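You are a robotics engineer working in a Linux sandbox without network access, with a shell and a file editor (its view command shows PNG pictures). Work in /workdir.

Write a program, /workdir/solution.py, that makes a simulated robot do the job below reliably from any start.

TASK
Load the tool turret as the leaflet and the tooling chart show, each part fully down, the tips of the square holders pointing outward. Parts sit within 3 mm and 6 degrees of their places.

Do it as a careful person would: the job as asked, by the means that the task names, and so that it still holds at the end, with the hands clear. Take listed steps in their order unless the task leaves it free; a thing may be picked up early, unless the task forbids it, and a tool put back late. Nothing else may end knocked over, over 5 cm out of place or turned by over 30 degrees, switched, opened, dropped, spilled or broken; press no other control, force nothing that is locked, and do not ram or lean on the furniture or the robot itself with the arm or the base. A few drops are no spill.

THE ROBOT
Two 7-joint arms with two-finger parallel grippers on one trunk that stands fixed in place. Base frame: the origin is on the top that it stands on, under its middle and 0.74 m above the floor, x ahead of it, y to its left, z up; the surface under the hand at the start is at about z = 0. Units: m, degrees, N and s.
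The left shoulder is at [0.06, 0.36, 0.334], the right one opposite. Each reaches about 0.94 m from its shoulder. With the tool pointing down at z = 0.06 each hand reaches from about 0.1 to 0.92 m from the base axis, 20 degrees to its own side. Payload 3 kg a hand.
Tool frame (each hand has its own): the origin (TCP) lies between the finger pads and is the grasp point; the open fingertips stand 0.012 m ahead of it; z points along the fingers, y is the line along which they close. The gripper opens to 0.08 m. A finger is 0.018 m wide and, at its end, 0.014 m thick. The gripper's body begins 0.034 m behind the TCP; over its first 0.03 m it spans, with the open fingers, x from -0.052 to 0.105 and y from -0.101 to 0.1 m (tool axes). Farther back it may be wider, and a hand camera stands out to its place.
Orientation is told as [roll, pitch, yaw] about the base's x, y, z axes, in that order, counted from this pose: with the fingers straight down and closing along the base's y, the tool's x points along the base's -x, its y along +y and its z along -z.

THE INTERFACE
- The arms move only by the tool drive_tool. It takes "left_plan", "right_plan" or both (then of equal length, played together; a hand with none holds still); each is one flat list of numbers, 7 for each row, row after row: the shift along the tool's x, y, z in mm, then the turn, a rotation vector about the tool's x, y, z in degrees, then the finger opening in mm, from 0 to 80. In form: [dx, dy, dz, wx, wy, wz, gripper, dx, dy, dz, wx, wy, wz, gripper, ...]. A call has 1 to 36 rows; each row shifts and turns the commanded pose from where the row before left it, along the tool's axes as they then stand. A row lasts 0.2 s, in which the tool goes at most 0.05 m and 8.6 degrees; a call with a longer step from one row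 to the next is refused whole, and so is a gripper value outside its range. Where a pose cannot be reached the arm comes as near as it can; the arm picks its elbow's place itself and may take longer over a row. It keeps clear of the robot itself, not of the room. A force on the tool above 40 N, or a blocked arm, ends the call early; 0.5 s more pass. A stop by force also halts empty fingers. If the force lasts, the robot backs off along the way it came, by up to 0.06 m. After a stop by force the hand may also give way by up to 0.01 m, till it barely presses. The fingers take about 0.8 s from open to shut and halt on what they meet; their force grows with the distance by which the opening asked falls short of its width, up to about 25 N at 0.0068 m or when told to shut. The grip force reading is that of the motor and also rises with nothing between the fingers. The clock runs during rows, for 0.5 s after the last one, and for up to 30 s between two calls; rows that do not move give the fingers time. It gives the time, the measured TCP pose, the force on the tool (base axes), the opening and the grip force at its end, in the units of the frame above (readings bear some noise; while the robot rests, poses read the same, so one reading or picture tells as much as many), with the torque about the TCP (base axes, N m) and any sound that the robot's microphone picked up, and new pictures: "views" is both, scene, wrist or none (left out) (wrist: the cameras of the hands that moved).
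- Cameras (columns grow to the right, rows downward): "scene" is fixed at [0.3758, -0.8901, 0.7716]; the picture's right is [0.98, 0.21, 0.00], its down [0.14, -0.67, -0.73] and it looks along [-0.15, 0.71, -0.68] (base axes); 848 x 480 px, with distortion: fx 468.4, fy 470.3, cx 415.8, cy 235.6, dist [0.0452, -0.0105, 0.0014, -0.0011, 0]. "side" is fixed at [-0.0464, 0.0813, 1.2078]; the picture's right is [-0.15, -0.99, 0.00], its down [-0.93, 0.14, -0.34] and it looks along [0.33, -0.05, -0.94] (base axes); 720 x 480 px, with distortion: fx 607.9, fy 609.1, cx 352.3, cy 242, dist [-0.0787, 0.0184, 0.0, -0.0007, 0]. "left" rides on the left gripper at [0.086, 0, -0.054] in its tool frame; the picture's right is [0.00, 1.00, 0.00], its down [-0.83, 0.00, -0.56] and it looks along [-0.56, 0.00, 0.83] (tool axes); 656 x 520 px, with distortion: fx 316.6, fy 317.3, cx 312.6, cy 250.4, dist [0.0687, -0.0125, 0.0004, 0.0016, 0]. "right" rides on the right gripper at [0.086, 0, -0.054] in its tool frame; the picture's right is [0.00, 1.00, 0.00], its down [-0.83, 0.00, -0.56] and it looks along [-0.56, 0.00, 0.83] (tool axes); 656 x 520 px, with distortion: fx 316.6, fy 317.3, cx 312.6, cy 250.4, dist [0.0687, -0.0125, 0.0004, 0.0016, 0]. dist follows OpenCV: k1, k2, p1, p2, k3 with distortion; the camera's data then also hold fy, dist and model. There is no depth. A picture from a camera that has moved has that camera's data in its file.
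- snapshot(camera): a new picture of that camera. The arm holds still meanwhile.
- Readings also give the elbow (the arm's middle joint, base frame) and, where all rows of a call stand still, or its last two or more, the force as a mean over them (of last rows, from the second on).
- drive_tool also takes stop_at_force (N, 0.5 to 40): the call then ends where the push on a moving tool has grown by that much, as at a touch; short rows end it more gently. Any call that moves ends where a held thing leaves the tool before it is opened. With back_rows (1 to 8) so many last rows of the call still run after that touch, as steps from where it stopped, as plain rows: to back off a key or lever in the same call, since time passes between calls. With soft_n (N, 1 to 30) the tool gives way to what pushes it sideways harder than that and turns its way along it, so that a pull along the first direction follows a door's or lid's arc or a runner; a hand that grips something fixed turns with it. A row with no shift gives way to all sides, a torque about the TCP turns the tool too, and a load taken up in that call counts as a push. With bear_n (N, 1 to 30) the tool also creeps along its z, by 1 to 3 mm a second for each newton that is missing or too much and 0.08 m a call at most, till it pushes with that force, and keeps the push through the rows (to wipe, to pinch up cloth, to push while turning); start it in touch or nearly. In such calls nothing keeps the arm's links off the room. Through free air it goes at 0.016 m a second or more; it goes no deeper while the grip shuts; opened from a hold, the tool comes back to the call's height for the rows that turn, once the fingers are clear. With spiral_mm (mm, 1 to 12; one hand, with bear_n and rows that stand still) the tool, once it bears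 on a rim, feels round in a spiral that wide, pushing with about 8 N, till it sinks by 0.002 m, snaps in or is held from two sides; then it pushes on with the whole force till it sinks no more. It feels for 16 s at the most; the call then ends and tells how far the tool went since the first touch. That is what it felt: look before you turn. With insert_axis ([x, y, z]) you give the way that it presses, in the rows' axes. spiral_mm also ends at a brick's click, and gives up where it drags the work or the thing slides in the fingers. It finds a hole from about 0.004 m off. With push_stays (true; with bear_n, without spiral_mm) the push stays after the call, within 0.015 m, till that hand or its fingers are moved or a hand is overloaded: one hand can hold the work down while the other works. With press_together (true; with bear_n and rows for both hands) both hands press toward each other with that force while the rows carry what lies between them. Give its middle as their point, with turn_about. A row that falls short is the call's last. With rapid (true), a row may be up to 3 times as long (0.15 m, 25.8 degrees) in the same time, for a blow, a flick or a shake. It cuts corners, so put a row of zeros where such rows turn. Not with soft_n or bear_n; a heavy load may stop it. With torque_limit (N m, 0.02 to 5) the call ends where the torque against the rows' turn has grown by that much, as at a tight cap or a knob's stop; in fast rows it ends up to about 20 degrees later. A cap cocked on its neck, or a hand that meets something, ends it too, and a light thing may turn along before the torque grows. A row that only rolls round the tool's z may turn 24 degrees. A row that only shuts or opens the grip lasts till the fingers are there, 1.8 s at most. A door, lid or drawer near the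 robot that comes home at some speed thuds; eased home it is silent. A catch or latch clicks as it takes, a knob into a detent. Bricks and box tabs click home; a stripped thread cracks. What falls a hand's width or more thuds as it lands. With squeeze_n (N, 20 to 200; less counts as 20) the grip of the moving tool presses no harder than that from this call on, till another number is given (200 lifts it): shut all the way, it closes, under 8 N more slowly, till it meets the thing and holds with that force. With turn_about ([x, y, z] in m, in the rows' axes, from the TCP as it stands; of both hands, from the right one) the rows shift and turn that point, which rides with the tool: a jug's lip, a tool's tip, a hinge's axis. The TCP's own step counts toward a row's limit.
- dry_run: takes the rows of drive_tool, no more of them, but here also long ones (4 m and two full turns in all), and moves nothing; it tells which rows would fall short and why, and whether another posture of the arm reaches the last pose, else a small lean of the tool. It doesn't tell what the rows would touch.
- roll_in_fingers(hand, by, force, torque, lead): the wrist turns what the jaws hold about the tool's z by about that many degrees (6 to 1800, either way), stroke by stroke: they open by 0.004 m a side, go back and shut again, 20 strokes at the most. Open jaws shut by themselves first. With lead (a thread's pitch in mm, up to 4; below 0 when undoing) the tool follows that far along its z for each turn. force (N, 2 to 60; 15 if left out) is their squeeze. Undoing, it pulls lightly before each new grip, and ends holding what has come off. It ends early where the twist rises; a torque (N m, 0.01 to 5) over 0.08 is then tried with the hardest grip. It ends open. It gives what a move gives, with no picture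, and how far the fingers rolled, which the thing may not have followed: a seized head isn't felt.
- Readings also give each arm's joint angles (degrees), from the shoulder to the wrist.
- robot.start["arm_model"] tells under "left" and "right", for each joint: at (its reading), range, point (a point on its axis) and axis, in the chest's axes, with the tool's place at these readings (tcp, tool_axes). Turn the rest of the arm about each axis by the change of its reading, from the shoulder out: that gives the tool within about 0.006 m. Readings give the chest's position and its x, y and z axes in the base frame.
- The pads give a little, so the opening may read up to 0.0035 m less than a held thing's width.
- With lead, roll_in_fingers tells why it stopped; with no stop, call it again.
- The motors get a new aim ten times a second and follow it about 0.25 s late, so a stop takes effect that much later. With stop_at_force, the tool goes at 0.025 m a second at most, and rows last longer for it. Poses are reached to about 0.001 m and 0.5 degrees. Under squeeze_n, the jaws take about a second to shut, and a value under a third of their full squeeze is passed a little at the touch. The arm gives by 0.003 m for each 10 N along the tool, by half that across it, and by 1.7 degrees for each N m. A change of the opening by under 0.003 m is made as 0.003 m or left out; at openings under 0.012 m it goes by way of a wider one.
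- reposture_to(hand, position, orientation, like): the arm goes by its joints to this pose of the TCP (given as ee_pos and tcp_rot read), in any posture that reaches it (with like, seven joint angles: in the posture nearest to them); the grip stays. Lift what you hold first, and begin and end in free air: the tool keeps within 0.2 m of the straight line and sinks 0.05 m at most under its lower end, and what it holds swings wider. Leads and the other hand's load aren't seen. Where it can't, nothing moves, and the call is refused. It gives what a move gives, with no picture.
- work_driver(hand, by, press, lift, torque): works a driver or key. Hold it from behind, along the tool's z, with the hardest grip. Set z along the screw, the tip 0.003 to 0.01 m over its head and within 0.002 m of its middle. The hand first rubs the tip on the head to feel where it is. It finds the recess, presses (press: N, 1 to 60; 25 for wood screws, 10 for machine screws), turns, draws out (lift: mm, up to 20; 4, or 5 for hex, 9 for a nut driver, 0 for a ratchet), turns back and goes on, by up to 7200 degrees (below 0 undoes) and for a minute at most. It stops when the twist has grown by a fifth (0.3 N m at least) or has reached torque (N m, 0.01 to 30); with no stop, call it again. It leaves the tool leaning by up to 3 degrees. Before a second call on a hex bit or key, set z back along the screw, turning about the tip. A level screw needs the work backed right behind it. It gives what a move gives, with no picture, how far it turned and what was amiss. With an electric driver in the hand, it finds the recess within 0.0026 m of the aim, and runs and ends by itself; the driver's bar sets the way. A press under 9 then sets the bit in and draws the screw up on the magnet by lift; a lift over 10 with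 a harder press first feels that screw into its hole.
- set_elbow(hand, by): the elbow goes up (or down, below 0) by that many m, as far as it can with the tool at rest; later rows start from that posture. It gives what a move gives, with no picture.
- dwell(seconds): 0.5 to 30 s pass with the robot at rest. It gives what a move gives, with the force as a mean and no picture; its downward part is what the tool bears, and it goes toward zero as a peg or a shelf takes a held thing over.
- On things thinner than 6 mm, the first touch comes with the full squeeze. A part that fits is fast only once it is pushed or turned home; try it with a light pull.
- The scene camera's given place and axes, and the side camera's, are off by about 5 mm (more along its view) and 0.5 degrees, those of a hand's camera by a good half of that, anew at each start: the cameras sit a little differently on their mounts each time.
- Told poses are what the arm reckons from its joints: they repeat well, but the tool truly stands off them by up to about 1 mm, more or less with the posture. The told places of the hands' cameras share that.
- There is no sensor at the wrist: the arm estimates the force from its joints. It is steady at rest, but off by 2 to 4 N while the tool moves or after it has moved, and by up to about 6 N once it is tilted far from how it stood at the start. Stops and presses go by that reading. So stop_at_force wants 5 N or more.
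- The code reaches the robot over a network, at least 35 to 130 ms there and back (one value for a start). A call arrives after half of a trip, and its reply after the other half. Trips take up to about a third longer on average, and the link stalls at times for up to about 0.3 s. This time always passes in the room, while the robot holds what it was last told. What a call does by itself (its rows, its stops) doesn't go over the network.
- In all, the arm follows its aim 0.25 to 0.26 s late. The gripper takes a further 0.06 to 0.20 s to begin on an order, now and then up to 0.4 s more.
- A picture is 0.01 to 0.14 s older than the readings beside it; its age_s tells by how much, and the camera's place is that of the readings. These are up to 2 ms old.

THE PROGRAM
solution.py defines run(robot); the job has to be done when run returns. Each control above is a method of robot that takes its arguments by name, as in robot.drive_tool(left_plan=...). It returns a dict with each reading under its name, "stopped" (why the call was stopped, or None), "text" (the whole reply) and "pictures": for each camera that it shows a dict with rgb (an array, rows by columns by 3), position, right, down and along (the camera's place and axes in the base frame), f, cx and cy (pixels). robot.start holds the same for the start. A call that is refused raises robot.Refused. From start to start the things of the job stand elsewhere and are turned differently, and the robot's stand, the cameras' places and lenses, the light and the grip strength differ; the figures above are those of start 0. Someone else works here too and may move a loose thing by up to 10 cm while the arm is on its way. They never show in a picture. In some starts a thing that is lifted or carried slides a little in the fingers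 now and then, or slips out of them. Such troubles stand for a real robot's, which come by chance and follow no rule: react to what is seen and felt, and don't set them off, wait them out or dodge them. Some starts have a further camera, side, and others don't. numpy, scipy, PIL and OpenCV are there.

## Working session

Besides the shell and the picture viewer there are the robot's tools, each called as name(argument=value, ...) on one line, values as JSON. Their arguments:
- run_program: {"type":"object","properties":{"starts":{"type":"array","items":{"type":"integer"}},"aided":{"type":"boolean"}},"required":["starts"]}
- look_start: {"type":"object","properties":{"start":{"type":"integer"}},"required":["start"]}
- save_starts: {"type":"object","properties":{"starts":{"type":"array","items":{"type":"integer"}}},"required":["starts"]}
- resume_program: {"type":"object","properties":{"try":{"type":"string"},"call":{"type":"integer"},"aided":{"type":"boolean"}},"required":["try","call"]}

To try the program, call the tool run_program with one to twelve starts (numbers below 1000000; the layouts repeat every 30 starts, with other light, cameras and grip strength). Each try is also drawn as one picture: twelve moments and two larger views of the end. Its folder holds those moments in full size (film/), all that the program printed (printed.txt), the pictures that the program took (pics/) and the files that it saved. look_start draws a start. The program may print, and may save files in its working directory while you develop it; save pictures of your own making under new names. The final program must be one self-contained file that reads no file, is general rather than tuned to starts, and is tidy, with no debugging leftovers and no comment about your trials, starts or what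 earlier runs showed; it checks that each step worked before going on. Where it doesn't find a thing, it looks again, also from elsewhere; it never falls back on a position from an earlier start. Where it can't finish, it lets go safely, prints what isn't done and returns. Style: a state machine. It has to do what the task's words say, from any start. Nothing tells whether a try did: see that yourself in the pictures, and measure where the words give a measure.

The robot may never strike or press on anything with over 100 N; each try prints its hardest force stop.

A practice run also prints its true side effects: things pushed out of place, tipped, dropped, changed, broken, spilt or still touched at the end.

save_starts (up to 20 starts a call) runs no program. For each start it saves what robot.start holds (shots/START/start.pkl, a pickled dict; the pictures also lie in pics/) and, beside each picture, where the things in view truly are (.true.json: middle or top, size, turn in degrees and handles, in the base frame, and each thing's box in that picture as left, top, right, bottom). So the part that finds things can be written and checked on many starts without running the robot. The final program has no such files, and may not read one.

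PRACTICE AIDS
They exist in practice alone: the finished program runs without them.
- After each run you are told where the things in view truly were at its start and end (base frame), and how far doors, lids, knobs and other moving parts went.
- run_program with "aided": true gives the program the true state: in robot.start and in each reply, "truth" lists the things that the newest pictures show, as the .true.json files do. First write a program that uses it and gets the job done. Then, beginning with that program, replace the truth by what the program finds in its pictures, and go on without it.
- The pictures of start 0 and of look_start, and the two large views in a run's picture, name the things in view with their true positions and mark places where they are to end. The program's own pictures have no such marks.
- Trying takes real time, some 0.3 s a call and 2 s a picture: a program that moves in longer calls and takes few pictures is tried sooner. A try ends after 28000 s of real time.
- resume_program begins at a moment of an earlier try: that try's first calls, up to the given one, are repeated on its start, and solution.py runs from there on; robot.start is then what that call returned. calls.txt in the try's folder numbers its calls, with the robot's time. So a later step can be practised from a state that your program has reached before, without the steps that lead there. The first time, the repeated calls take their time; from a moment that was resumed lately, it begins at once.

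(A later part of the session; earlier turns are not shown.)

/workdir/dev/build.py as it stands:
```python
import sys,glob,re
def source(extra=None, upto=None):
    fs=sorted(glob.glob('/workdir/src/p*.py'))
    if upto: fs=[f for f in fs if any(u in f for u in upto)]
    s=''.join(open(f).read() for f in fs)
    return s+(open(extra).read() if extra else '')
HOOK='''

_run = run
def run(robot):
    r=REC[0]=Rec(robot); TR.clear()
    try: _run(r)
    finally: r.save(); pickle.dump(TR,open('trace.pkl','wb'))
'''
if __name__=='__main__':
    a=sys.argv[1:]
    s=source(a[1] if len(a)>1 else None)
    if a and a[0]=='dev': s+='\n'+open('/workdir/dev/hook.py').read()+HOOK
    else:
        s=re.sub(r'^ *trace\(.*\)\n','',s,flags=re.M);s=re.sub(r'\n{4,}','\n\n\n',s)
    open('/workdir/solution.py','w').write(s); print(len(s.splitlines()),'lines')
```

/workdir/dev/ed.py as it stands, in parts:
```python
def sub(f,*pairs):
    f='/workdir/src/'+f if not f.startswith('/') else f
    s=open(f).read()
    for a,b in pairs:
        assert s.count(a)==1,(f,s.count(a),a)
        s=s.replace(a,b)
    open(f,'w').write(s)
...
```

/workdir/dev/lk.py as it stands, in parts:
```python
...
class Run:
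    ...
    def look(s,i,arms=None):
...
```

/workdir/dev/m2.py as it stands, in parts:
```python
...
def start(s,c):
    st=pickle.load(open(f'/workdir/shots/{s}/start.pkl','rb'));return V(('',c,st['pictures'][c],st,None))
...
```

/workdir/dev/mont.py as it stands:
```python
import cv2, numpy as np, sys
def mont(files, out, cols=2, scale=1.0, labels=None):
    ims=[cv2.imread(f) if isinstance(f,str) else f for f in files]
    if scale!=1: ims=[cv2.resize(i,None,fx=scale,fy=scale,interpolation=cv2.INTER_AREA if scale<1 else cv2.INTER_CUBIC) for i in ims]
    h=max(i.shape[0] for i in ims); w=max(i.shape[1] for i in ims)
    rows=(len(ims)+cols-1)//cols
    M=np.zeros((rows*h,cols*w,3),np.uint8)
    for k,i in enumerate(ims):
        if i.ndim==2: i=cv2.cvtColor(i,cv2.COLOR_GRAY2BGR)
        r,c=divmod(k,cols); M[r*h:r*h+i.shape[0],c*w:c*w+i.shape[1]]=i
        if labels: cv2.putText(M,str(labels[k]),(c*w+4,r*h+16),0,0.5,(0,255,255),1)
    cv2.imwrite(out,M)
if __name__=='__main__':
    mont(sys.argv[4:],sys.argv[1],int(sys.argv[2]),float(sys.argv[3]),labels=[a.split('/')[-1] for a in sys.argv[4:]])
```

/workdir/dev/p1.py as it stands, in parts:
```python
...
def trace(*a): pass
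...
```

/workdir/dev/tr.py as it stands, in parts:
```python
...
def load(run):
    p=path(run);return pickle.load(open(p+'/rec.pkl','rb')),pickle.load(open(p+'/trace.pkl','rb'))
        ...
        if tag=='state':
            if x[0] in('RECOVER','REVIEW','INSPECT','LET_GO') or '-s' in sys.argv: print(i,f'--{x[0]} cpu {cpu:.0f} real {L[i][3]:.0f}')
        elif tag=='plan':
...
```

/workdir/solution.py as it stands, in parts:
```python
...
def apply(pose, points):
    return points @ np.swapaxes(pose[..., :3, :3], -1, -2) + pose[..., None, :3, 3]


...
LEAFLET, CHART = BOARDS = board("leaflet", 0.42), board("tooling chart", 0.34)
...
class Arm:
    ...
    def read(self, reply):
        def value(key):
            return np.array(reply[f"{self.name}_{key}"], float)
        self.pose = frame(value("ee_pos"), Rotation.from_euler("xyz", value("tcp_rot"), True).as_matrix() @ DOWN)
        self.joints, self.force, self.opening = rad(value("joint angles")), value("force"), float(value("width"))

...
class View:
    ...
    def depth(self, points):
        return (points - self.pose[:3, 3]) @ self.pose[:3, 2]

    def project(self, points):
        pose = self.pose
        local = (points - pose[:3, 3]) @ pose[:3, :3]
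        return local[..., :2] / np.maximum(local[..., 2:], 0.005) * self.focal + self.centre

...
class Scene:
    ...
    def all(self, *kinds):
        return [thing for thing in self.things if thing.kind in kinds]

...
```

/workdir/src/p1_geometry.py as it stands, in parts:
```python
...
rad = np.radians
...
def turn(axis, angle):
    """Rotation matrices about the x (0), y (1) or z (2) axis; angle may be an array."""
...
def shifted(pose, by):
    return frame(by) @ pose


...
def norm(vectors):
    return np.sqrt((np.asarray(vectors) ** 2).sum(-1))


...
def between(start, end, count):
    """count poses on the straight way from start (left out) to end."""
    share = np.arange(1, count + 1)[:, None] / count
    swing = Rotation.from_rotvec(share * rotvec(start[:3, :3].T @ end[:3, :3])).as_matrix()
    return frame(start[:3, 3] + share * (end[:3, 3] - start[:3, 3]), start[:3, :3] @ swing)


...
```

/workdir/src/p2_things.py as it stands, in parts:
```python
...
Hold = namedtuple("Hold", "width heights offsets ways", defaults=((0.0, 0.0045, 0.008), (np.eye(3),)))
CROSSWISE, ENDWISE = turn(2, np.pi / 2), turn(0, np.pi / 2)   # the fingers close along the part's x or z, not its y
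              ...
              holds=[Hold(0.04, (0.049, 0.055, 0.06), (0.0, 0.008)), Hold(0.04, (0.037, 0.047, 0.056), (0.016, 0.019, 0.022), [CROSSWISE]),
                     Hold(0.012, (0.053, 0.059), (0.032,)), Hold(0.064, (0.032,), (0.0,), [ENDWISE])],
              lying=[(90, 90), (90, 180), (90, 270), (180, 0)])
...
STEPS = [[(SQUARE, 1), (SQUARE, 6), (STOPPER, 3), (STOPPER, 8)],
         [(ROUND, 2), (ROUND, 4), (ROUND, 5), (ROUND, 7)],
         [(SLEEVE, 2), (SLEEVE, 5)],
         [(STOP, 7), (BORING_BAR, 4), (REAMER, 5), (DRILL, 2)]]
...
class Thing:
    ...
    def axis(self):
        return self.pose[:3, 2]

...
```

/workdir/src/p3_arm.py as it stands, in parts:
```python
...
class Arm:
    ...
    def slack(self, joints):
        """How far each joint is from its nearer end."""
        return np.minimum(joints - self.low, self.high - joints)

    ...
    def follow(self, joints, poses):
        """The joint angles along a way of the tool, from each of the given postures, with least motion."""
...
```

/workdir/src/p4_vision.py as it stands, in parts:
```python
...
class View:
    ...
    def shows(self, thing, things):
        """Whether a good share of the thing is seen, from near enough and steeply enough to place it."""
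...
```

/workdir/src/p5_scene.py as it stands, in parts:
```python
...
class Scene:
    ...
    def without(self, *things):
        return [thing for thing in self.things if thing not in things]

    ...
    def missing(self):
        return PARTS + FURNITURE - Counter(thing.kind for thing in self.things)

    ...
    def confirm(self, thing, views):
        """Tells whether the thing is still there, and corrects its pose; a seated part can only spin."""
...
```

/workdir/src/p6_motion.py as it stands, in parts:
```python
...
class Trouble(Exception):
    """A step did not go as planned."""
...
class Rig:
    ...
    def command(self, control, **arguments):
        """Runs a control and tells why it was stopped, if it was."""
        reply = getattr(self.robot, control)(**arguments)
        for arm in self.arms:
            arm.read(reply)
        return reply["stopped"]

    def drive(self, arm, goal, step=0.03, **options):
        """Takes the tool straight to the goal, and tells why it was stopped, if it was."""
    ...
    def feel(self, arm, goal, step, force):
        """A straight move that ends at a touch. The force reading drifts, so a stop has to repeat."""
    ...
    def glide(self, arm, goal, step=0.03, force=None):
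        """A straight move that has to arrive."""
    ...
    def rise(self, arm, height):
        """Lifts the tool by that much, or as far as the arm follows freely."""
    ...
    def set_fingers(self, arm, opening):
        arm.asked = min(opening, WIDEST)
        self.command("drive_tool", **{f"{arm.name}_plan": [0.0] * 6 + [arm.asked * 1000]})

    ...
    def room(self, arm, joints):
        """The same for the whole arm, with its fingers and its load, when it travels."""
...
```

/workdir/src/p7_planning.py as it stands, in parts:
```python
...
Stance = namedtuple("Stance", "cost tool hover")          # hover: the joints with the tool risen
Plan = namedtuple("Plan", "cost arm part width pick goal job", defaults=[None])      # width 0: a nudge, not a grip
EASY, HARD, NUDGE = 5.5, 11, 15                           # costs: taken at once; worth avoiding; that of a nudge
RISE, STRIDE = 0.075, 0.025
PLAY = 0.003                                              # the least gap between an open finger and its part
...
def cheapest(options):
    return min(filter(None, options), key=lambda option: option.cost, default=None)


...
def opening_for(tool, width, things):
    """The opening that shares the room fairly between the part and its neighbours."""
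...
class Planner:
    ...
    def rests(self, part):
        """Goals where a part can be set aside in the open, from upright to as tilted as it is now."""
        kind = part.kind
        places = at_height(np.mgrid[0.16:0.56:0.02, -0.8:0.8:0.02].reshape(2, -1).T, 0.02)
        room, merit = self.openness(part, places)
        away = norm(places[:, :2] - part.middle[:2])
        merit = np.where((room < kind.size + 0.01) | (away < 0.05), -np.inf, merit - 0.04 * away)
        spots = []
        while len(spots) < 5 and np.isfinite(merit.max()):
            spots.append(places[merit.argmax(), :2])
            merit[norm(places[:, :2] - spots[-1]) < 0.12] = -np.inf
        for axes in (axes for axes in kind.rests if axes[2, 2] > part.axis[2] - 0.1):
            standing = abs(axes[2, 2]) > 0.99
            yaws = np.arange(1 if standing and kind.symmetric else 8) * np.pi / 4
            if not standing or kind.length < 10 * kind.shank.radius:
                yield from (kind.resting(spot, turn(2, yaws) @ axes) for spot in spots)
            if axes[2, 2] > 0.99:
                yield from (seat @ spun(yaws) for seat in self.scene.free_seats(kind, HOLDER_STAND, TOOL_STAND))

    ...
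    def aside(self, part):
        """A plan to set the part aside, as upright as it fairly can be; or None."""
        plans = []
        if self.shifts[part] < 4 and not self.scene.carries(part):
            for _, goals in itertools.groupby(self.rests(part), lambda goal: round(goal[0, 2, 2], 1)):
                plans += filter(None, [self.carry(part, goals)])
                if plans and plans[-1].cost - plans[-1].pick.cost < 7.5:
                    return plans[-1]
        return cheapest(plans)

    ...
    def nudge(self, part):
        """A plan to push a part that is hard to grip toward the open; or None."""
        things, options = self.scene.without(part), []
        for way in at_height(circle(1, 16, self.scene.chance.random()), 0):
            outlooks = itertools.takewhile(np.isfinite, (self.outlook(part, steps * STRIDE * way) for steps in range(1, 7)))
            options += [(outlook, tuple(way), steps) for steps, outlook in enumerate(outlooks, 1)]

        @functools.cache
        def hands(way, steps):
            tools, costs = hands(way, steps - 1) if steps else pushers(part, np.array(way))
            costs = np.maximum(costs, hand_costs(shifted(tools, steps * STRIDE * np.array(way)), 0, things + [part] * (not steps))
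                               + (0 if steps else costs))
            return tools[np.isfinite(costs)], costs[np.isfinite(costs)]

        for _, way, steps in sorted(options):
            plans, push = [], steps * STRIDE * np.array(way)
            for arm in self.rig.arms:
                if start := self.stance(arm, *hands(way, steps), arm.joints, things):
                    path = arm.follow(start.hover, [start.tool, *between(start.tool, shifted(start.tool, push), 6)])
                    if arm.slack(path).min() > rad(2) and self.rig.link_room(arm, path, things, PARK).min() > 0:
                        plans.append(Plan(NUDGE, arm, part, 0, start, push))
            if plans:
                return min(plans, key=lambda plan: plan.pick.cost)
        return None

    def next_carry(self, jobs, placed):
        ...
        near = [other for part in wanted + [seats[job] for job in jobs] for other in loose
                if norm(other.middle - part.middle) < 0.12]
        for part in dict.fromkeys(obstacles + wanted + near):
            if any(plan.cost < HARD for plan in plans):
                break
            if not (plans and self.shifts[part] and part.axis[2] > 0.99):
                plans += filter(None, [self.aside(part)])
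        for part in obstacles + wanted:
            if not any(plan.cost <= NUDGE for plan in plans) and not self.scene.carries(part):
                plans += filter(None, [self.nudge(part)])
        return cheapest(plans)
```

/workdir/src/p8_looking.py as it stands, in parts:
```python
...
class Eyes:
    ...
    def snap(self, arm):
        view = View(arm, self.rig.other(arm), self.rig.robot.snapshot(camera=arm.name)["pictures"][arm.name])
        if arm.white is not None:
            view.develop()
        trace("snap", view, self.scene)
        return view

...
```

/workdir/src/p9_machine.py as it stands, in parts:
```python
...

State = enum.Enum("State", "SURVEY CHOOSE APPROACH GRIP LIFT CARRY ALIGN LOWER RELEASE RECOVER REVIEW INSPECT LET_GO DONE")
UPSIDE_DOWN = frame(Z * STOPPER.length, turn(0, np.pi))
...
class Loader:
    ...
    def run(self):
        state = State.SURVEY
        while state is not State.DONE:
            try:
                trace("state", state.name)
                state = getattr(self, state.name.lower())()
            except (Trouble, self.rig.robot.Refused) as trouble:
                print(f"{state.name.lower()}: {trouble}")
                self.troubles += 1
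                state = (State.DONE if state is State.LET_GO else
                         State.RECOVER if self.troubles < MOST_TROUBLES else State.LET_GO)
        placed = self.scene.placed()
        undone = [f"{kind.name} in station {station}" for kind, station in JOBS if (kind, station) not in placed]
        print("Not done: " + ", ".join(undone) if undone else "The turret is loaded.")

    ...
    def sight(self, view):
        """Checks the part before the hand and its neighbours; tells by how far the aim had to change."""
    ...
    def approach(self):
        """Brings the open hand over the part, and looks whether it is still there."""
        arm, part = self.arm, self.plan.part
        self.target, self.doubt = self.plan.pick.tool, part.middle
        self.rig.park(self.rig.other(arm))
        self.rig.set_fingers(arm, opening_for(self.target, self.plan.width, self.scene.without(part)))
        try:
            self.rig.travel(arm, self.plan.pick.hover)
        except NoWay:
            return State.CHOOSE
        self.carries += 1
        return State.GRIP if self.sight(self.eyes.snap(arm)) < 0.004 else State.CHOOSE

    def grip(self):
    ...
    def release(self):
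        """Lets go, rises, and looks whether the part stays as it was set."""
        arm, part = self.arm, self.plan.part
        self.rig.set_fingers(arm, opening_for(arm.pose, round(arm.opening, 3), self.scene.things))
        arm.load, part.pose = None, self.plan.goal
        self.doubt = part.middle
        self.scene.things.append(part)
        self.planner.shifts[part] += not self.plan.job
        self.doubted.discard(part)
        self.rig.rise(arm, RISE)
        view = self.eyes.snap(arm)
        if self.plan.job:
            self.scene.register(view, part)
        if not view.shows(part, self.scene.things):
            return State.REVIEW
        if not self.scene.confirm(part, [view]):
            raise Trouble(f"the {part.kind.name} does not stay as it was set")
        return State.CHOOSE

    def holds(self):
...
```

```bash
cd /workdir; python - <<'E'
import sys; sys.path.insert(0,'dev')
from ed import *
sub('p7_planning.py',
('plans[-1].pick.cost < 7.5:','plans[-1].pick.cost < 7.5 + 2 * self.shifts[part]:'),
('''        """Goals where a part can be set aside in the open, from upright to as tilted as it is now."""
''','''        """Goals where a part can be set aside in the open, from upright to as tilted as it is now.

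        A part that stands on its head may also be let go at a slant, so that it tips onto its side.
        """
'''),
('''        for axes in (axes for axes in kind.rests if axes[2, 2] > part.axis[2] - 0.1):
''','''        ways = sorted(kind.rests + [turn(1, rad(30)) @ kind.rests[1]], key=lambda axes: -axes[2, 2])
        for axes in (axes for axes in ways if axes[2, 2] > part.axis[2] - 0.1):
'''))
sub('p2_things.py',('Hold(0.012, (0.053, 0.059), (0.032,)), Hold(0.064, (0.032,), (0.0,), [ENDWISE])]','Hold(0.012, (0.053, 0.059), (0.032,)), Hold(0.02, (0.012,), (0.0,), [np.eye(3), CROSSWISE]),\n                     Hold(0.064, (0.032,), (0.0,), [ENDWISE])]'))
sub('p9_machine.py',
('''State = enum.Enum("State", "SURVEY CHOOSE APPROACH GRIP LIFT CARRY ALIGN LOWER RELEASE RECOVER REVIEW INSPECT LET_GO DONE")''',
'''State = enum.Enum("State", "SURVEY CHOOSE APPROACH NUDGE GRIP LIFT CARRY ALIGN LOWER RELEASE "
                           "RECOVER REVIEW INSPECT LET_GO DONE")'''),
('''                self.troubles += 1
''','''                self.troubles += 1
                if state in (State.GRIP, State.NUDGE):
                    self.planner.failed.append(self.target)
'''),
('''        self.rig.set_fingers(arm, opening_for(self.target, self.plan.width, self.scene.without(part)))
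''','''        width = self.plan.width
        self.rig.set_fingers(arm, opening_for(self.target, width, self.scene.without(part)) if width else 2 * PLAY)
'''),
('''        return State.GRIP if self.sight(self.eyes.snap(arm)) < 0.004 else State.CHOOSE
''','''        if self.sight(self.eyes.snap(arm)) > 0.004:
            return State.CHOOSE
        return State.GRIP if width else State.NUDGE

    def nudge(self):
        """Comes down behind a part that is hemmed in and pushes it gently toward the open; then seeks it anew."""
        arm, part, push = self.arm, self.plan.part, self.plan.goal
        self.planner.nudged.append(part.middle)
        self.rig.glide(arm, shifted(self.target, RISE * Z))
        self.rig.glide(arm, self.target, 0.005, force=7)
        self.rig.feel(arm, shifted(self.target, push), 0.004, 7)
        self.scene.things.remove(part)
        self.doubt = part.middle + (arm.pose - self.target)[:3, 3]
        self.rig.rise(arm, RISE)
        return State.REVIEW
'''),
('''        if not view.shows(part, self.scene.things):
            return State.REVIEW
        if not self.scene.confirm(part, [view]):
            raise Trouble(f"the {part.kind.name} does not stay as it was set")
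        return State.CHOOSE
''','''        return State.CHOOSE if view.shows(part, self.scene.things) and self.scene.confirm(part, [view]) else State.REVIEW
'''))
sub('p7_planning.py',('''Plan = namedtuple("Plan", "cost arm part width pick goal job", defaults=[None])      # width 0: a nudge, not a grip
''','''Plan = namedtuple("Plan", "cost arm part width pick goal job", defaults=[None])      # a nudge: width 0, goal a shift
'''))
sub('p7_planning.py',('''                        plans.append(Plan(NUDGE, arm, part, 0, start, push))
            if plans:
                return min(plans, key=lambda plan: plan.pick.cost)
''','''                        plans.append(Plan(NUDGE + 0.1 * start.cost, arm, part, 0, start, push))
            if plans:
                return cheapest(plans)
'''),('plan.cost <= NUDGE for','plan.cost < NUDGE + 2 for'))
E
cat > dev/x_drop.py <<'E'

# dev only: drop each part once, somewhere on its way
import random as _r
_Loader = Loader
class Loader(_Loader):
    dropped = Counter()
    def __init__(self, robot):
        super().__init__(robot)
        self.rng = np.random.default_rng(int(abs(robot.start['right_ee_pos'][0]*1e4+robot.start['left_ee_pos'][1]*1e4)))
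        self.skip = []
    def slip(self):
        self.dropped[self.plan.job] += 1
        self.arm.asked = self.arm.opening + 0.008
        self.rig.set_fingers(self.arm, self.arm.asked)
        self.rig.command("dwell", seconds=1.0)
        self.arm.opening = 0.0
        trace("state", "DROPPED")
        raise Trouble(f"(test) dropped the {self.arm.load.kind.name}")
    def recover(self):
        if self.arm.load and self.arm.opening == 0.0: self.rig.set_fingers(self.arm, 0)
        return super().recover()
    def lift(self):
        self.fate = self.rng.random() if self.plan.job and not self.dropped[self.plan.job] else 1
        if self.fate < 0.5:
            self.rig.rise(self.arm, self.rng.uniform(0.035, 0.075)); self.slip()
        return super().lift()
    def carry(self):
        if self.fate < 0.7:
            self.fate = 1
            way = (self.plan.goal - self.arm.pose)[:3, 3] * (1, 1, 0)
            goal = shifted(self.arm.pose, way / norm(way) * min(0.05, norm(way)) * self.rng.random() + 0.02 * Z)
            path = self.arm.follow(self.arm.joints, between(self.arm.pose, goal, 5))
            if self.arm.slack(path).min() > 0.03 and self.rig.room(self.arm, path).min() > -0.01: self.rig.drive(self.arm, goal)
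            self.slip()
        return super().carry()
    def align(self):
        if self.fate < 0.78:
            self.fate = 1; self.slip()
        return super().align()
    def choose(self):
        state = super().choose()
        if state is State.LET_GO and self.plan is None and not self.inspected:
            placed = self.scene.placed()
            step = next(s for s in STEPS if any(j not in placed for j in s))
            print("(test) GIVE UP", [(k.name, n) for k, n in step if (k, n) not in placed], dict((k.name, n) for k, n in self.scene.missing().items()))
            trace("state", "GIVEUP")
            lost = [n for k, n in step if (k, n) not in placed]
            for s in STEPS: s[:] = [j for j in s if j in placed or j[1] not in lost]
            self.searches = 0
            return State.CHOOSE
        return state
MOST_TROUBLES, MOST_CARRIES, MOST_SEARCHES = 60, 90, 2
E
sed -i "s/('RECOVER','REVIEW','INSPECT','LET_GO')/('REVIEW','INSPECT','LET_GO','DROPPED','GIVEUP','NUDGE')/" dev/tr.py
cd dev; export OMP_NUM_THREADS=1 OPENBLAS_NUM_THREADS=1; (timeout 500 python mc.py 218 268 351 316 > /tmp/mc_c.txt 2>&1 &); time timeout 500 python p1.py 3 4 8 13 22 26; cat /tmp/mc_c.txt
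```

```text
3 94s 177 squ squ [stoR40/45:7.6>0] red [redL45/35:7.2>100] redL43/60:10.3 rou rou rou rouR60/60:6.8 sle sle sto bor rea twi
4 33s 147 squ squ red red rou rou rou rou sle sleR22/30:15.3 sto bor rea twi
8 22s 147 squ squL0/0:3.8w12 red red rou rou rou rou sle sle sto bor rea twi
13 50s 157 [rou>0] squ red red squR60/30:9.6 rou rou rou rou sle sle sto bor rea twi
22 35s 147 squ squ red redR28/45:5.7 rou rou rou rou sle sle bor rea twi stoR60/60:6.8
26 68s 177 [rouR45/45:15.5>0] [sleR15/15:8.7>0] squ squ red red rou rou rou rou sle sle sto bor rea twi
ok   218 sleeve [ 432. -338.] tilt 180 [('tool stand', 28)] 44s [sleR30/40:4.0w20>111] [sle>81] sleL6/75:6.4
ok   268 sleeve [101. 658.] tilt 180 [] 14s [sleL45/24:2.5w20>111] sleL51/60:10.0
ok   351 sleeve [217. 641.] tilt 180 [] 15s [sleL30/39:2.6w20>111] sleL36/75:8.9
ok   316 square holder [ 140. -219.] tilt 90 [] 32s [rou>0] [red>0] [squL30/30:16.7w64>90] [squR15/75:8.3>0] squ
real	5m2.859s
user	4m19.259s
sys	0m13.320s
```

```bash
cd /workdir; python dev/build.py final; python -c "import ast;ast.parse(open('solution.py').read())"; grep -n trace solution.py
```

```text
1981 lines
```

run_program(starts=[31,36])

```text
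start 31: the program ran to its end; ended at 685 s after 415 calls; force stops 0; side effects: none; picture: runs/017_start31/film.png
truly, at the start (base frame, m): round tool holder middle [0.438, 0.209, 0.034], turned -131.0 degrees; round tool holder middle [0.189, 0.139, 0.034], turned 35.0 degrees; round tool holder middle [0.273, -0.136, 0.034], turned 54.0 degrees; round tool holder middle [0.474, -0.102, 0.034], turned -155.0 degrees; square tool holder middle [0.192, 0.262, 0.033], turned -68.0 degrees; square tool holder middle [0.132, -0.05, 0.033], turned -26.0 degrees; blanking stopper middle [0.343, 0.49, 0.022], turned -117.0 degrees; blanking stopper middle [0.163, 0.026, 0.022], turned 116.0 degrees; reducing sleeve middle [0.272, 0.174, 0.019], turned -74.0 degrees; reducing sleeve middle [0.109, -0.181, 0.019], turned -173.0 degrees; twist drill middle [0.281, 0.407, 0.062], turned -92.0 degrees; reamer middle [0.303, -0.412, 0.049], turned -92.0 degrees; boring bar middle [0.336, 0.405, 0.05], turned -92.0 degrees; stock stop middle [0.478, -0.17, 0.034], turned 8.0 degrees; leaflet middle [0.637, 0.027, 0.133], turned -84.0 degrees; tool stand middle [0.281, 0.407, 0.016], turned -92.0 degrees
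truly, at the end (base frame, m): round tool holder middle [0.401, -0.061, 0.058], turned -128.0 degrees; round tool holder middle [0.426, 0.0, 0.058], turned -72.0 degrees; round tool holder middle [0.34, 0.086, 0.058], turned 72.0 degrees; round tool holder middle [0.279, -0.061, 0.058], turned 123.0 degrees; square tool holder middle [0.241, 0.0, 0.057], turned 180.0 degrees; square tool holder middle [0.409, 0.069, 0.057], turned 45.0 degrees; blanking stopper middle [0.279, 0.061, 0.058], turned 168.0 degrees; blanking stopper middle [0.34, -0.086, 0.058], turned -171.0 degrees; reducing sleeve middle [0.279, -0.06, 0.085], turned -103.0 degrees; reducing sleeve middle [0.426, 0.001, 0.085], turned -128.0 degrees; twist drill middle [0.28, -0.06, 0.122], turned -108.0 degrees; reamer middle [0.426, 0.001, 0.109], turned -118.0 degrees; boring bar middle [0.401, -0.061, 0.11], turned -90.0 degrees; stock stop middle [0.34, 0.086, 0.098], turned 34.0 degrees
lift: the square holder slipped out
The turret is loaded.

start 36: the program ran to its end; ended at 712 s after 439 calls; force stops 0; side effects: none; picture: runs/017_start36/film.png
truly, at the start (base frame, m): round tool holder middle [0.2, 0.269, 0.034], turned 20.0 degrees; round tool holder middle [0.453, 0.464, 0.034], turned 83.0 degrees; round tool holder middle [0.452, -0.014, 0.034], turned -118.0 degrees; round tool holder middle [0.106, 0.187, 0.034], turned -156.0 degrees; square tool holder middle [0.099, 0.539, 0.033], turned 65.0 degrees; square tool holder middle [0.075, 0.103, 0.033], turned 58.0 degrees; blanking stopper middle [0.452, 0.314, 0.022], turned -161.0 degrees; blanking stopper middle [0.438, -0.119, 0.022], turned 135.0 degrees; reducing sleeve middle [0.469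, 0.581, 0.019], turned 29.0 degrees; reducing sleeve middle [0.191, -0.051, 0.019], turned -145.0 degrees; twist drill middle [0.313, 0.63, 0.062], turned -87.0 degrees; reamer middle [0.319, -0.19, 0.049], turned -90.0 degrees; boring bar middle [0.368, 0.633, 0.05], turned -87.0 degrees; stock stop middle [0.328, -0.283, 0.034], turned 57.0 degrees; tooling chart middle [0.61, -0.147, 0.133], turned -94.0 degrees; leaflet middle [0.638, 0.319, 0.133], turned -90.0 degrees
truly, at the end (base frame, m): round tool holder middle [0.34, 0.286, 0.058], turned -23.0 degrees; round tool holder middle [0.4, 0.139, 0.058], turned 42.0 degrees; round tool holder middle [0.279, 0.14, 0.058], turned -113.0 degrees; round tool holder middle [0.426, 0.2, 0.058], turned -105.0 degrees; square tool holder middle [0.409, 0.27, 0.057], turned 45.0 degrees; square tool holder middle [0.242, 0.2, 0.057], turned -180.0 degrees; blanking stopper middle [0.279, 0.261, 0.058], turned 138.0 degrees; blanking stopper middle [0.34, 0.114, 0.058], turned 171.0 degrees; reducing sleeve middle [0.425, 0.2, 0.085], turned -49.0 degrees; reducing sleeve middle [0.279, 0.14, 0.085], turned 154.0 degrees; twist drill middle [0.278, 0.14, 0.122], turned -153.0 degrees; reamer middle [0.425, 0.199, 0.109], turned 28.0 degrees; boring bar middle [0.4, 0.139, 0.11], turned -138.0 degrees; stock stop middle [0.34, 0.286, 0.098], turned -96.0 degrees; tool stand middle [0.313, 0.63, 0.016], turned -87.0 degrees
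grip: a square holder is not where it was
The turret is loaded.
```

```bash
cd /workdir; cp solution.py /workdir/dev/safe_017.py; ls view | head -40; python - <<'E'
import sys;sys.path.insert(0,'/workdir/dev')
from lk import *
best={}
for run in ('016_start8','016_start13','016_start4'):
    r=Run(run)
    for i in list(r.snaps)[:22]:
        v,sc,arm=r.look(i)
        _,sc,_=r.look(list(r.snaps)[23])
        for b in sc.all(*BOARDS):
            w=b.kind.key.high;C=apply(b.pose,np.array([(0.054,w,0.265),(0.054,-w,0.265),(-0.097,-w,0.002),(-0.097,w,0.002)]))
            if v.depth(C).min()<0.05: continue
            uv=v.project(C);ins=((uv>0)&(uv<v.size)).all(1).mean();a=cv2.contourArea(uv.astype(np.float32))*(ins==1)
            if a>best.get(b.kind.name,(0,))[0]:
                W=int(w*2*2300);H=700;M=cv2.getPerspectiveTransform(uv.astype(np.float32),np.float32([(0,0),(W,0),(W,H),(0,H)]))
                best[b.kind.name]=a,cv2.warpPerspective(v.rgb[:,:,::-1],M,(W,H),flags=cv2.INTER_CUBIC)
print({k:v[0] for k,v in best.items()})
cv2.imwrite('/workdir/view/a.png',np.hstack([v[1] for v in best.values()]))
E
```

```text
a.png
b.png
c.png
hand.png
held.png
m0.png
m1.png
m2.png
m3.png
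part.png
side.png
{}Traceback (most recent call last):
  File "<stdin>", line 17, in <module>
    return _nx.concatenate(arrs, 1, dtype=dtype, casting=casting)
           ~~~~~~~~~~~~~~~^^^^^^^^^^^^^^^^^^^^^^^^^^^^^^^^^^^^^^^
ValueError: need at least one array to concatenate
```

```bash
cd /workdir; python - <<'E'
import sys;sys.path.insert(0,'/workdir/dev')
from lk import *
best={}
for run in ('016_start8','016_start13','013_start5'):
    r=Run(run)
    _,sc,_=r.look(list(r.snaps)[25])
    for i in list(r.snaps)[16:90]:
        if r.snaps[i][3]['load']: continue
        arm=r.snaps[i][3]['arm'];p=r.L[i][2]['pictures'][arm]
        for b in sc.all(LEAFLET):
            w=b.kind.key.high;C=apply(b.pose,np.array([(0.054,w,0.265),(0.054,-w,0.265),(-0.097,-w,0.002),(-0.097,w,0.002)]))
            d=C.mean(0)-p['position'];c=d@p['along']/norm(d)
            if c>best.get('c',0): best.update(c=c,run=run,i=i,C=C,w=w)
print(best['c'],best['run'],best['i'])
v,_,_=Run(best['run']).look(best['i']);uv=v.project(best['C']);W=int(best['w']*2*2600);H=790
M=cv2.getPerspectiveTransform(uv.astype(np.float32),np.float32([(0,0),(W,0),(W,H),(0,H)]))
cv2.imwrite('/workdir/view/a.png',cv2.warpPerspective(v.rgb[:,:,::-1],M,(W,H),flags=cv2.INTER_CUBIC))
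E
```

```text
0.9521925729246601 016_start8 282
```

View /workdir/view/a.png

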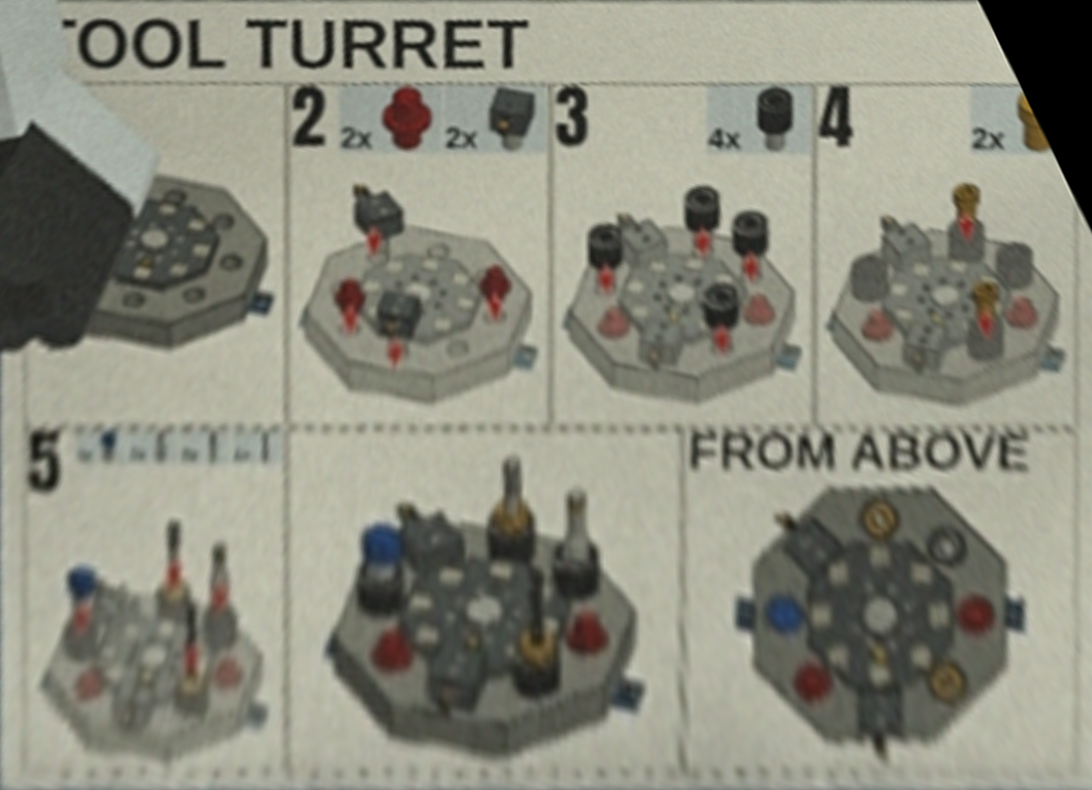

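```bash
cd /workdir; python dev/build.py dev dev/x_drop.py
```

```text
2088 lines
```

run_program(starts=[100,101,102,104], aided=true)

```text
start 100: the program ran to its end; ended at 1835 s after 1018 calls; force stops 0; side effects: none; picture: runs/018_start100/film.png
truly, at the start (base frame, m): round tool holder middle [0.215, 0.292, 0.034], turned 128.0 degrees; round tool holder middle [0.175, 0.168, 0.034], turned 93.0 degrees; round tool holder middle [0.441, -0.583, 0.034], turned 65.0 degrees; round tool holder middle [0.406, -0.233, 0.034], turned 158.0 degrees; square tool holder middle [0.375, 0.059, 0.033], turned -85.0 degrees; square tool holder middle [0.157, -0.239, 0.033], turned -88.0 degrees; blanking stopper middle [0.333, 0.384, 0.022], turned 176.0 degrees; blanking stopper middle [0.32, -0.595, 0.022], turned -2.0 degrees; reducing sleeve middle [0.159, -0.033, 0.019], turned 119.0 degrees; reducing sleeve middle [0.223, -0.232, 0.019], turned -77.0 degrees; twist drill middle [0.389, 0.317, 0.062], turned -91.0 degrees; reamer middle [0.289, -0.524, 0.049], turned -86.0 degrees; boring bar middle [0.444, 0.316, 0.05], turned -91.0 degrees; stock stop middle [0.428, -0.453, 0.034], turned -129.0 degrees; leaflet middle [0.626, -0.014, 0.133], turned -91.0 degrees; tool stand middle [0.389, 0.317, 0.016], turned -91.0 degrees
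truly, at the end (base frame, m): round tool holder middle [0.401, -0.16, 0.058], turned 141.0 degrees; round tool holder middle [0.279, -0.161, 0.058], turned 162.0 degrees; round tool holder middle [0.426, -0.1, 0.058], turned 128.0 degrees; round tool holder middle [0.34, -0.014, 0.058], turned -103.0 degrees; square tool holder middle [0.41, -0.047, 0.057], turned -42.0 degrees; square tool holder middle [0.242, -0.1, 0.057], turned 180.0 degrees; blanking stopper middle [0.34, -0.186, 0.058], turned 104.0 degrees; blanking stopper middle [0.279, -0.039, 0.058], turned 155.0 degrees; reducing sleeve middle [0.426, -0.1, 0.085], turned 94.0 degrees; reducing sleeve middle [0.279, -0.16, 0.085], turned 15.0 degrees; twist drill middle [0.278, -0.16, 0.122], turned -60.0 degrees; reamer middle [0.427, -0.1, 0.109], turned -12.0 degrees; boring bar middle [0.401, -0.16, 0.11], turned -153.0 degrees; stock stop middle [0.34, -0.014, 0.098], turned 64.0 degrees
lift: (test) dropped the square holder
align: (test) dropped the square holder
align: (test) dropped the red stopper
grip: the left hand was stopped on its way
lift: (test) dropped the round holder
lower: the round holder stops 16 mm short
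lower: the round holder stops 14 mm short
lower: the round holder stops 12 mm short
lower: the round holder stops 16 mm short
lower: the round holder stops 16 mm short
lower: the round holder stops 15 mm short
lower: the round holder stops 16 mm short
lower: the round holder stops 15 mm short
lower: the round holder stops 15 mm short
lower: the round holder stops 15 mm short
lower: the round holder stops 13 mm short
carry: (test) dropped the round holder
lower: the round holder stops 11 mm short
lower: the round holder stops 10 mm short
lower: the round holder stops 10 mm short
lower: the round holder stops 10 mm short
lower: the round holder stops 13 mm short
lower: the round holder stops 13 mm short
lift: (test) dropped the round holder
carry: (test) dropped the sleeve
carry: (test) dropped the stock stop
carry: (test) dropped the boring bar
lift: (test) dropped the reamer
lift: (test) dropped the twist drill
The turret is loaded.

start 101: the program ran to its end; ended at 1552 s after 889 calls; force stops 0; side effects: none; picture: runs/018_start101/film.png
truly, at the start (base frame, m): round tool holder middle [0.47, -0.107, 0.034], turned 45.0 degrees; round tool holder middle [0.177, 0.206, 0.034], turned -62.0 degrees; round tool holder middle [0.463, -0.628, 0.034], turned -122.0 degrees; round tool holder middle [0.373, -0.369, 0.034], turned -10.0 degrees; square tool holder middle [0.105, 0.018, 0.033], turned 96.0 degrees; square tool holder middle [0.452, -0.306, 0.033], turned -105.0 degrees; blanking stopper middle [0.317, 0.294, 0.022], turned -107.0 degrees; blanking stopper middle [0.183, -0.616, 0.022], turned -98.0 degrees; reducing sleeve middle [0.474, -0.036, 0.019], turned 161.0 degrees; reducing sleeve middle [0.269, -0.714,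 0.019], turned -154.0 degrees; twist drill middle [0.334, 0.199, 0.062], turned -82.0 degrees; reamer middle [0.306, -0.601, 0.049], turned -91.0 degrees; boring bar middle [0.388, 0.207, 0.05], turned -82.0 degrees; stock stop middle [0.206, -0.247, 0.034], turned 85.0 degrees; leaflet middle [0.615, -0.137, 0.133], turned -89.0 degrees; holder stand middle [0.295, -0.475, 0.019], turned -90.0 degrees
truly, at the end (base frame, m): round tool holder middle [0.34, -0.114, 0.058], turned 120.0 degrees; round tool holder middle [0.28, -0.261, 0.058], turned -61.0 degrees; round tool holder middle [0.401, -0.261, 0.058], turned -143.0 degrees; round tool holder middle [0.426, -0.2, 0.058], turned -108.0 degrees; square tool holder middle [0.41, -0.131, 0.057], turned 45.0 degrees; square tool holder middle [0.242, -0.2, 0.057], turned -180.0 degrees; blanking stopper middle [0.28, -0.139, 0.058], turned -17.0 degrees; blanking stopper middle [0.34, -0.286, 0.058], turned -115.0 degrees; reducing sleeve middle [0.425, -0.2, 0.085], turned 172.0 degrees; reducing sleeve middle [0.28, -0.261, 0.085], turned -84.0 degrees; twist drill middle [0.28, -0.261, 0.122], turned -9.0 degrees; reamer middle [0.425, -0.2, 0.109], turned -43.0 degrees; boring bar middle [0.401, -0.261, 0.11], turned -68.0 degrees; stock stop middle [0.34, -0.114, 0.098], turned 25.0 degrees; tool stand middle [0.306, -0.601, 0.016], turned -91.0 degrees
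lift: (test) dropped the square holder
align: (test) dropped the red stopper
lift: (test) dropped the square holder
grip: a red stopper is not where it was
grip: the fingers did not close on the red stopper
approach: a red stopper is not where it was
grip: the fingers did not close on the red stopper
grip: the fingers did not close on the red stopper
carry: (test) dropped the red stopper
lift: (test) dropped the round holder
carry: (test) dropped the round holder
lift: (test) dropped the sleeve
lift: (test) dropped the sleeve
lift: (test) dropped the stock stop
carry: (test) dropped the boring bar
lift: (test) dropped the reamer
lift: (test) dropped the twist drill
The turret is loaded.

start 102: the program ran to its end; ended at 1724 s after 1104 calls; force stops 0; side effects: none; picture: runs/018_start102/film.png
truly, at the start (base frame, m): round tool holder middle [0.215, -0.132, 0.034], turned 29.0 degrees; round tool holder middle [0.413, -0.08, 0.034], turned -59.0 degrees; round tool holder middle [0.153, -0.496, 0.034], turned 101.0 degrees; round tool holder middle [0.462, -0.515, 0.034], turned 116.0 degrees; square tool holder middle [0.547, 0.135, 0.033], turned 54.0 degrees; square tool holder middle [0.264, -0.736, 0.033], turned 155.0 degrees; blanking stopper middle [0.409, 0.044, 0.022], turned 109.0 degrees; blanking stopper middle [0.339, -0.341, 0.022], turned -88.0 degrees; reducing sleeve middle [0.324, 0.297, 0.019], turned -88.0 degrees; reducing sleeve middle [0.215, -0.641, 0.019], turned -3.0 degrees; twist drill middle [0.378, 0.228, 0.062], turned -90.0 degrees; reamer middle [0.358, -0.599, 0.049], turned -81.0 degrees; boring bar middle [0.433, 0.228, 0.05], turned -90.0 degrees; stock stop middle [0.41, -0.349, 0.034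], turned -149.0 degrees; leaflet middle [0.579, -0.184, 0.133], turned -84.0 degrees; holder stand middle [0.295, -0.475, 0.019], turned -90.0 degrees
truly, at the end (base frame, m): round tool holder middle [0.426, -0.2, 0.058], turned 28.0 degrees; round tool holder middle [0.401, -0.261, 0.058], turned -8.0 degrees; round tool holder middle [0.34, -0.114, 0.058], turned 172.0 degrees; round tool holder middle [0.279, -0.26, 0.058], turned 88.0 degrees; square tool holder middle [0.409, -0.131, 0.057], turned 45.0 degrees; square tool holder middle [0.242, -0.2, 0.057], turned -180.0 degrees; blanking stopper middle [0.28, -0.139, 0.058], turned 6.0 degrees; blanking stopper middle [0.34, -0.286, 0.058], turned -78.0 degrees; reducing sleeve middle [0.28, -0.26, 0.085], turned -81.0 degrees; reducing sleeve middle [0.426, -0.2, 0.085], turned 58.0 degrees; twist drill middle [0.28, -0.26, 0.122], turned -28.0 degrees; reamer middle [0.426, -0.2, 0.109], turned -15.0 degrees; boring bar middle [0.401, -0.261, 0.11], turned 49.0 degrees; stock stop middle [0.341, -0.114, 0.098], turned -81.0 degrees; tool stand middle [0.358, -0.599, 0.016], turned -81.0 degrees
align: (test) dropped the square holder
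lift: (test) dropped the red stopper
carry: (test) dropped the red stopper
carry: the left arm was stopped (stopped (left hand): the arm was blocked; the commanded pose is now the measured one)
carry: (test) dropped the square holder
approach: a square holder is not where it was
carry: (test) dropped the round holder
lift: (test) dropped the round holder
lift: (test) dropped the round holder
carry: (test) dropped the round holder
approach: a round holder is not where it was
lower: the round holder stops 44 mm short
lower: the round holder stops 45 mm short
lower: the round holder stops 46 mm short
lower: the round holder stops 46 mm short
lower: the round holder stops 46 mm short
lower: the round holder stops 46 mm short
carry: (test) dropped the sleeve
lift: (test) dropped the stock stop
lift: (test) dropped the boring bar
lift: (test) dropped the reamer
lift: (test) dropped the twist drill
The turret is loaded.

start 104: the program ran to its end; ended at 2012 s after 1167 calls; force stops 0; side effects: none; picture: runs/018_start104/film.png
truly, at the start (base frame, m): round tool holder middle [0.152, 0.043, 0.034], turned 7.0 degrees; round tool holder middle [0.393, 0.103, 0.034], turned -103.0 degrees; round tool holder middle [0.431, -0.432, 0.034], turned 135.0 degrees; round tool holder middle [0.205, -0.161, 0.034], turned 59.0 degrees; square tool holder middle [0.391, 0.3, 0.033], turned 55.0 degrees; square tool holder middle [0.123, -0.157, 0.033], turned -162.0 degrees; blanking stopper middle [0.159, 0.186, 0.022], turned 0.0 degrees; blanking stopper middle [0.142, -0.473, 0.022], turned 105.0 degrees; reducing sleeve middle [0.377, 0.184, 0.019], turned 135.0 degrees; reducing sleeve middle [0.366, -0.134, 0.019], turned -141.0 degrees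; twist drill middle [0.263, 0.426, 0.062], turned -108.0 degrees; reamer middle [0.276, -0.398, 0.049], turned -96.0 degrees; boring bar middle [0.316, 0.409, 0.05], turned -108.0 degrees; stock stop middle [0.242, -0.492, 0.034], turned 41.0 degrees; leaflet middle [0.555, 0.075, 0.133], turned -85.0 degrees; tool stand middle [0.263, 0.426, 0.016], turned -108.0 degrees
truly, at the end (base frame, m): round tool holder middle [0.29, 0.086, 0.058], turned 170.0 degrees; round tool holder middle [0.35, -0.061, 0.058], turned -148.0 degrees; round tool holder middle [0.229, -0.061, 0.058], turned -133.0 degrees; round tool holder middle [0.376, 0.0, 0.058], turned 3.0 degrees; square tool holder middle [0.359, 0.07, 0.057], turned 45.0 degrees; square tool holder middle [0.192, 0.0, 0.057], turned 179.0 degrees; blanking stopper middle [0.29, -0.086, 0.058], turned 75.0 degrees; reducing sleeve middle [0.375, 0.0, 0.085], turned 27.0 degrees; reducing sleeve middle [0.229, -0.061, 0.085], turned -154.0 degrees; twist drill middle [0.109, -0.024, 0.006], turned -78.0 degrees; reamer middle [0.375, 0.0, 0.109], turned -123.0 degrees; boring bar middle [0.35, -0.061, 0.11], turned -148.0 degrees; stock stop middle [0.29, 0.086, 0.098], turned 79.0 degrees
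grip: a square holder is not where it was
carry: (test) dropped the square holder
approach: a square holder is not where it was
lift: (test) dropped the red stopper
grip: a square holder is not where it was
carry: (test) dropped the square holder
(test) GIVE UP [('red stopper', 8)] {}
carry: (test) dropped the round holder
lift: (test) dropped the round holder
carry: (test) dropped the round holder
carry: (test) dropped the sleeve
lift: (test) dropped the sleeve
carry: (test) dropped the stock stop
lift: (test) dropped the boring bar
carry: (test) dropped the twist drill
align: the left hand was stopped on its way
(test) GIVE UP [('twist drill', 2)] {}
Not done: red stopper in station 8, twist drill in station 2
```

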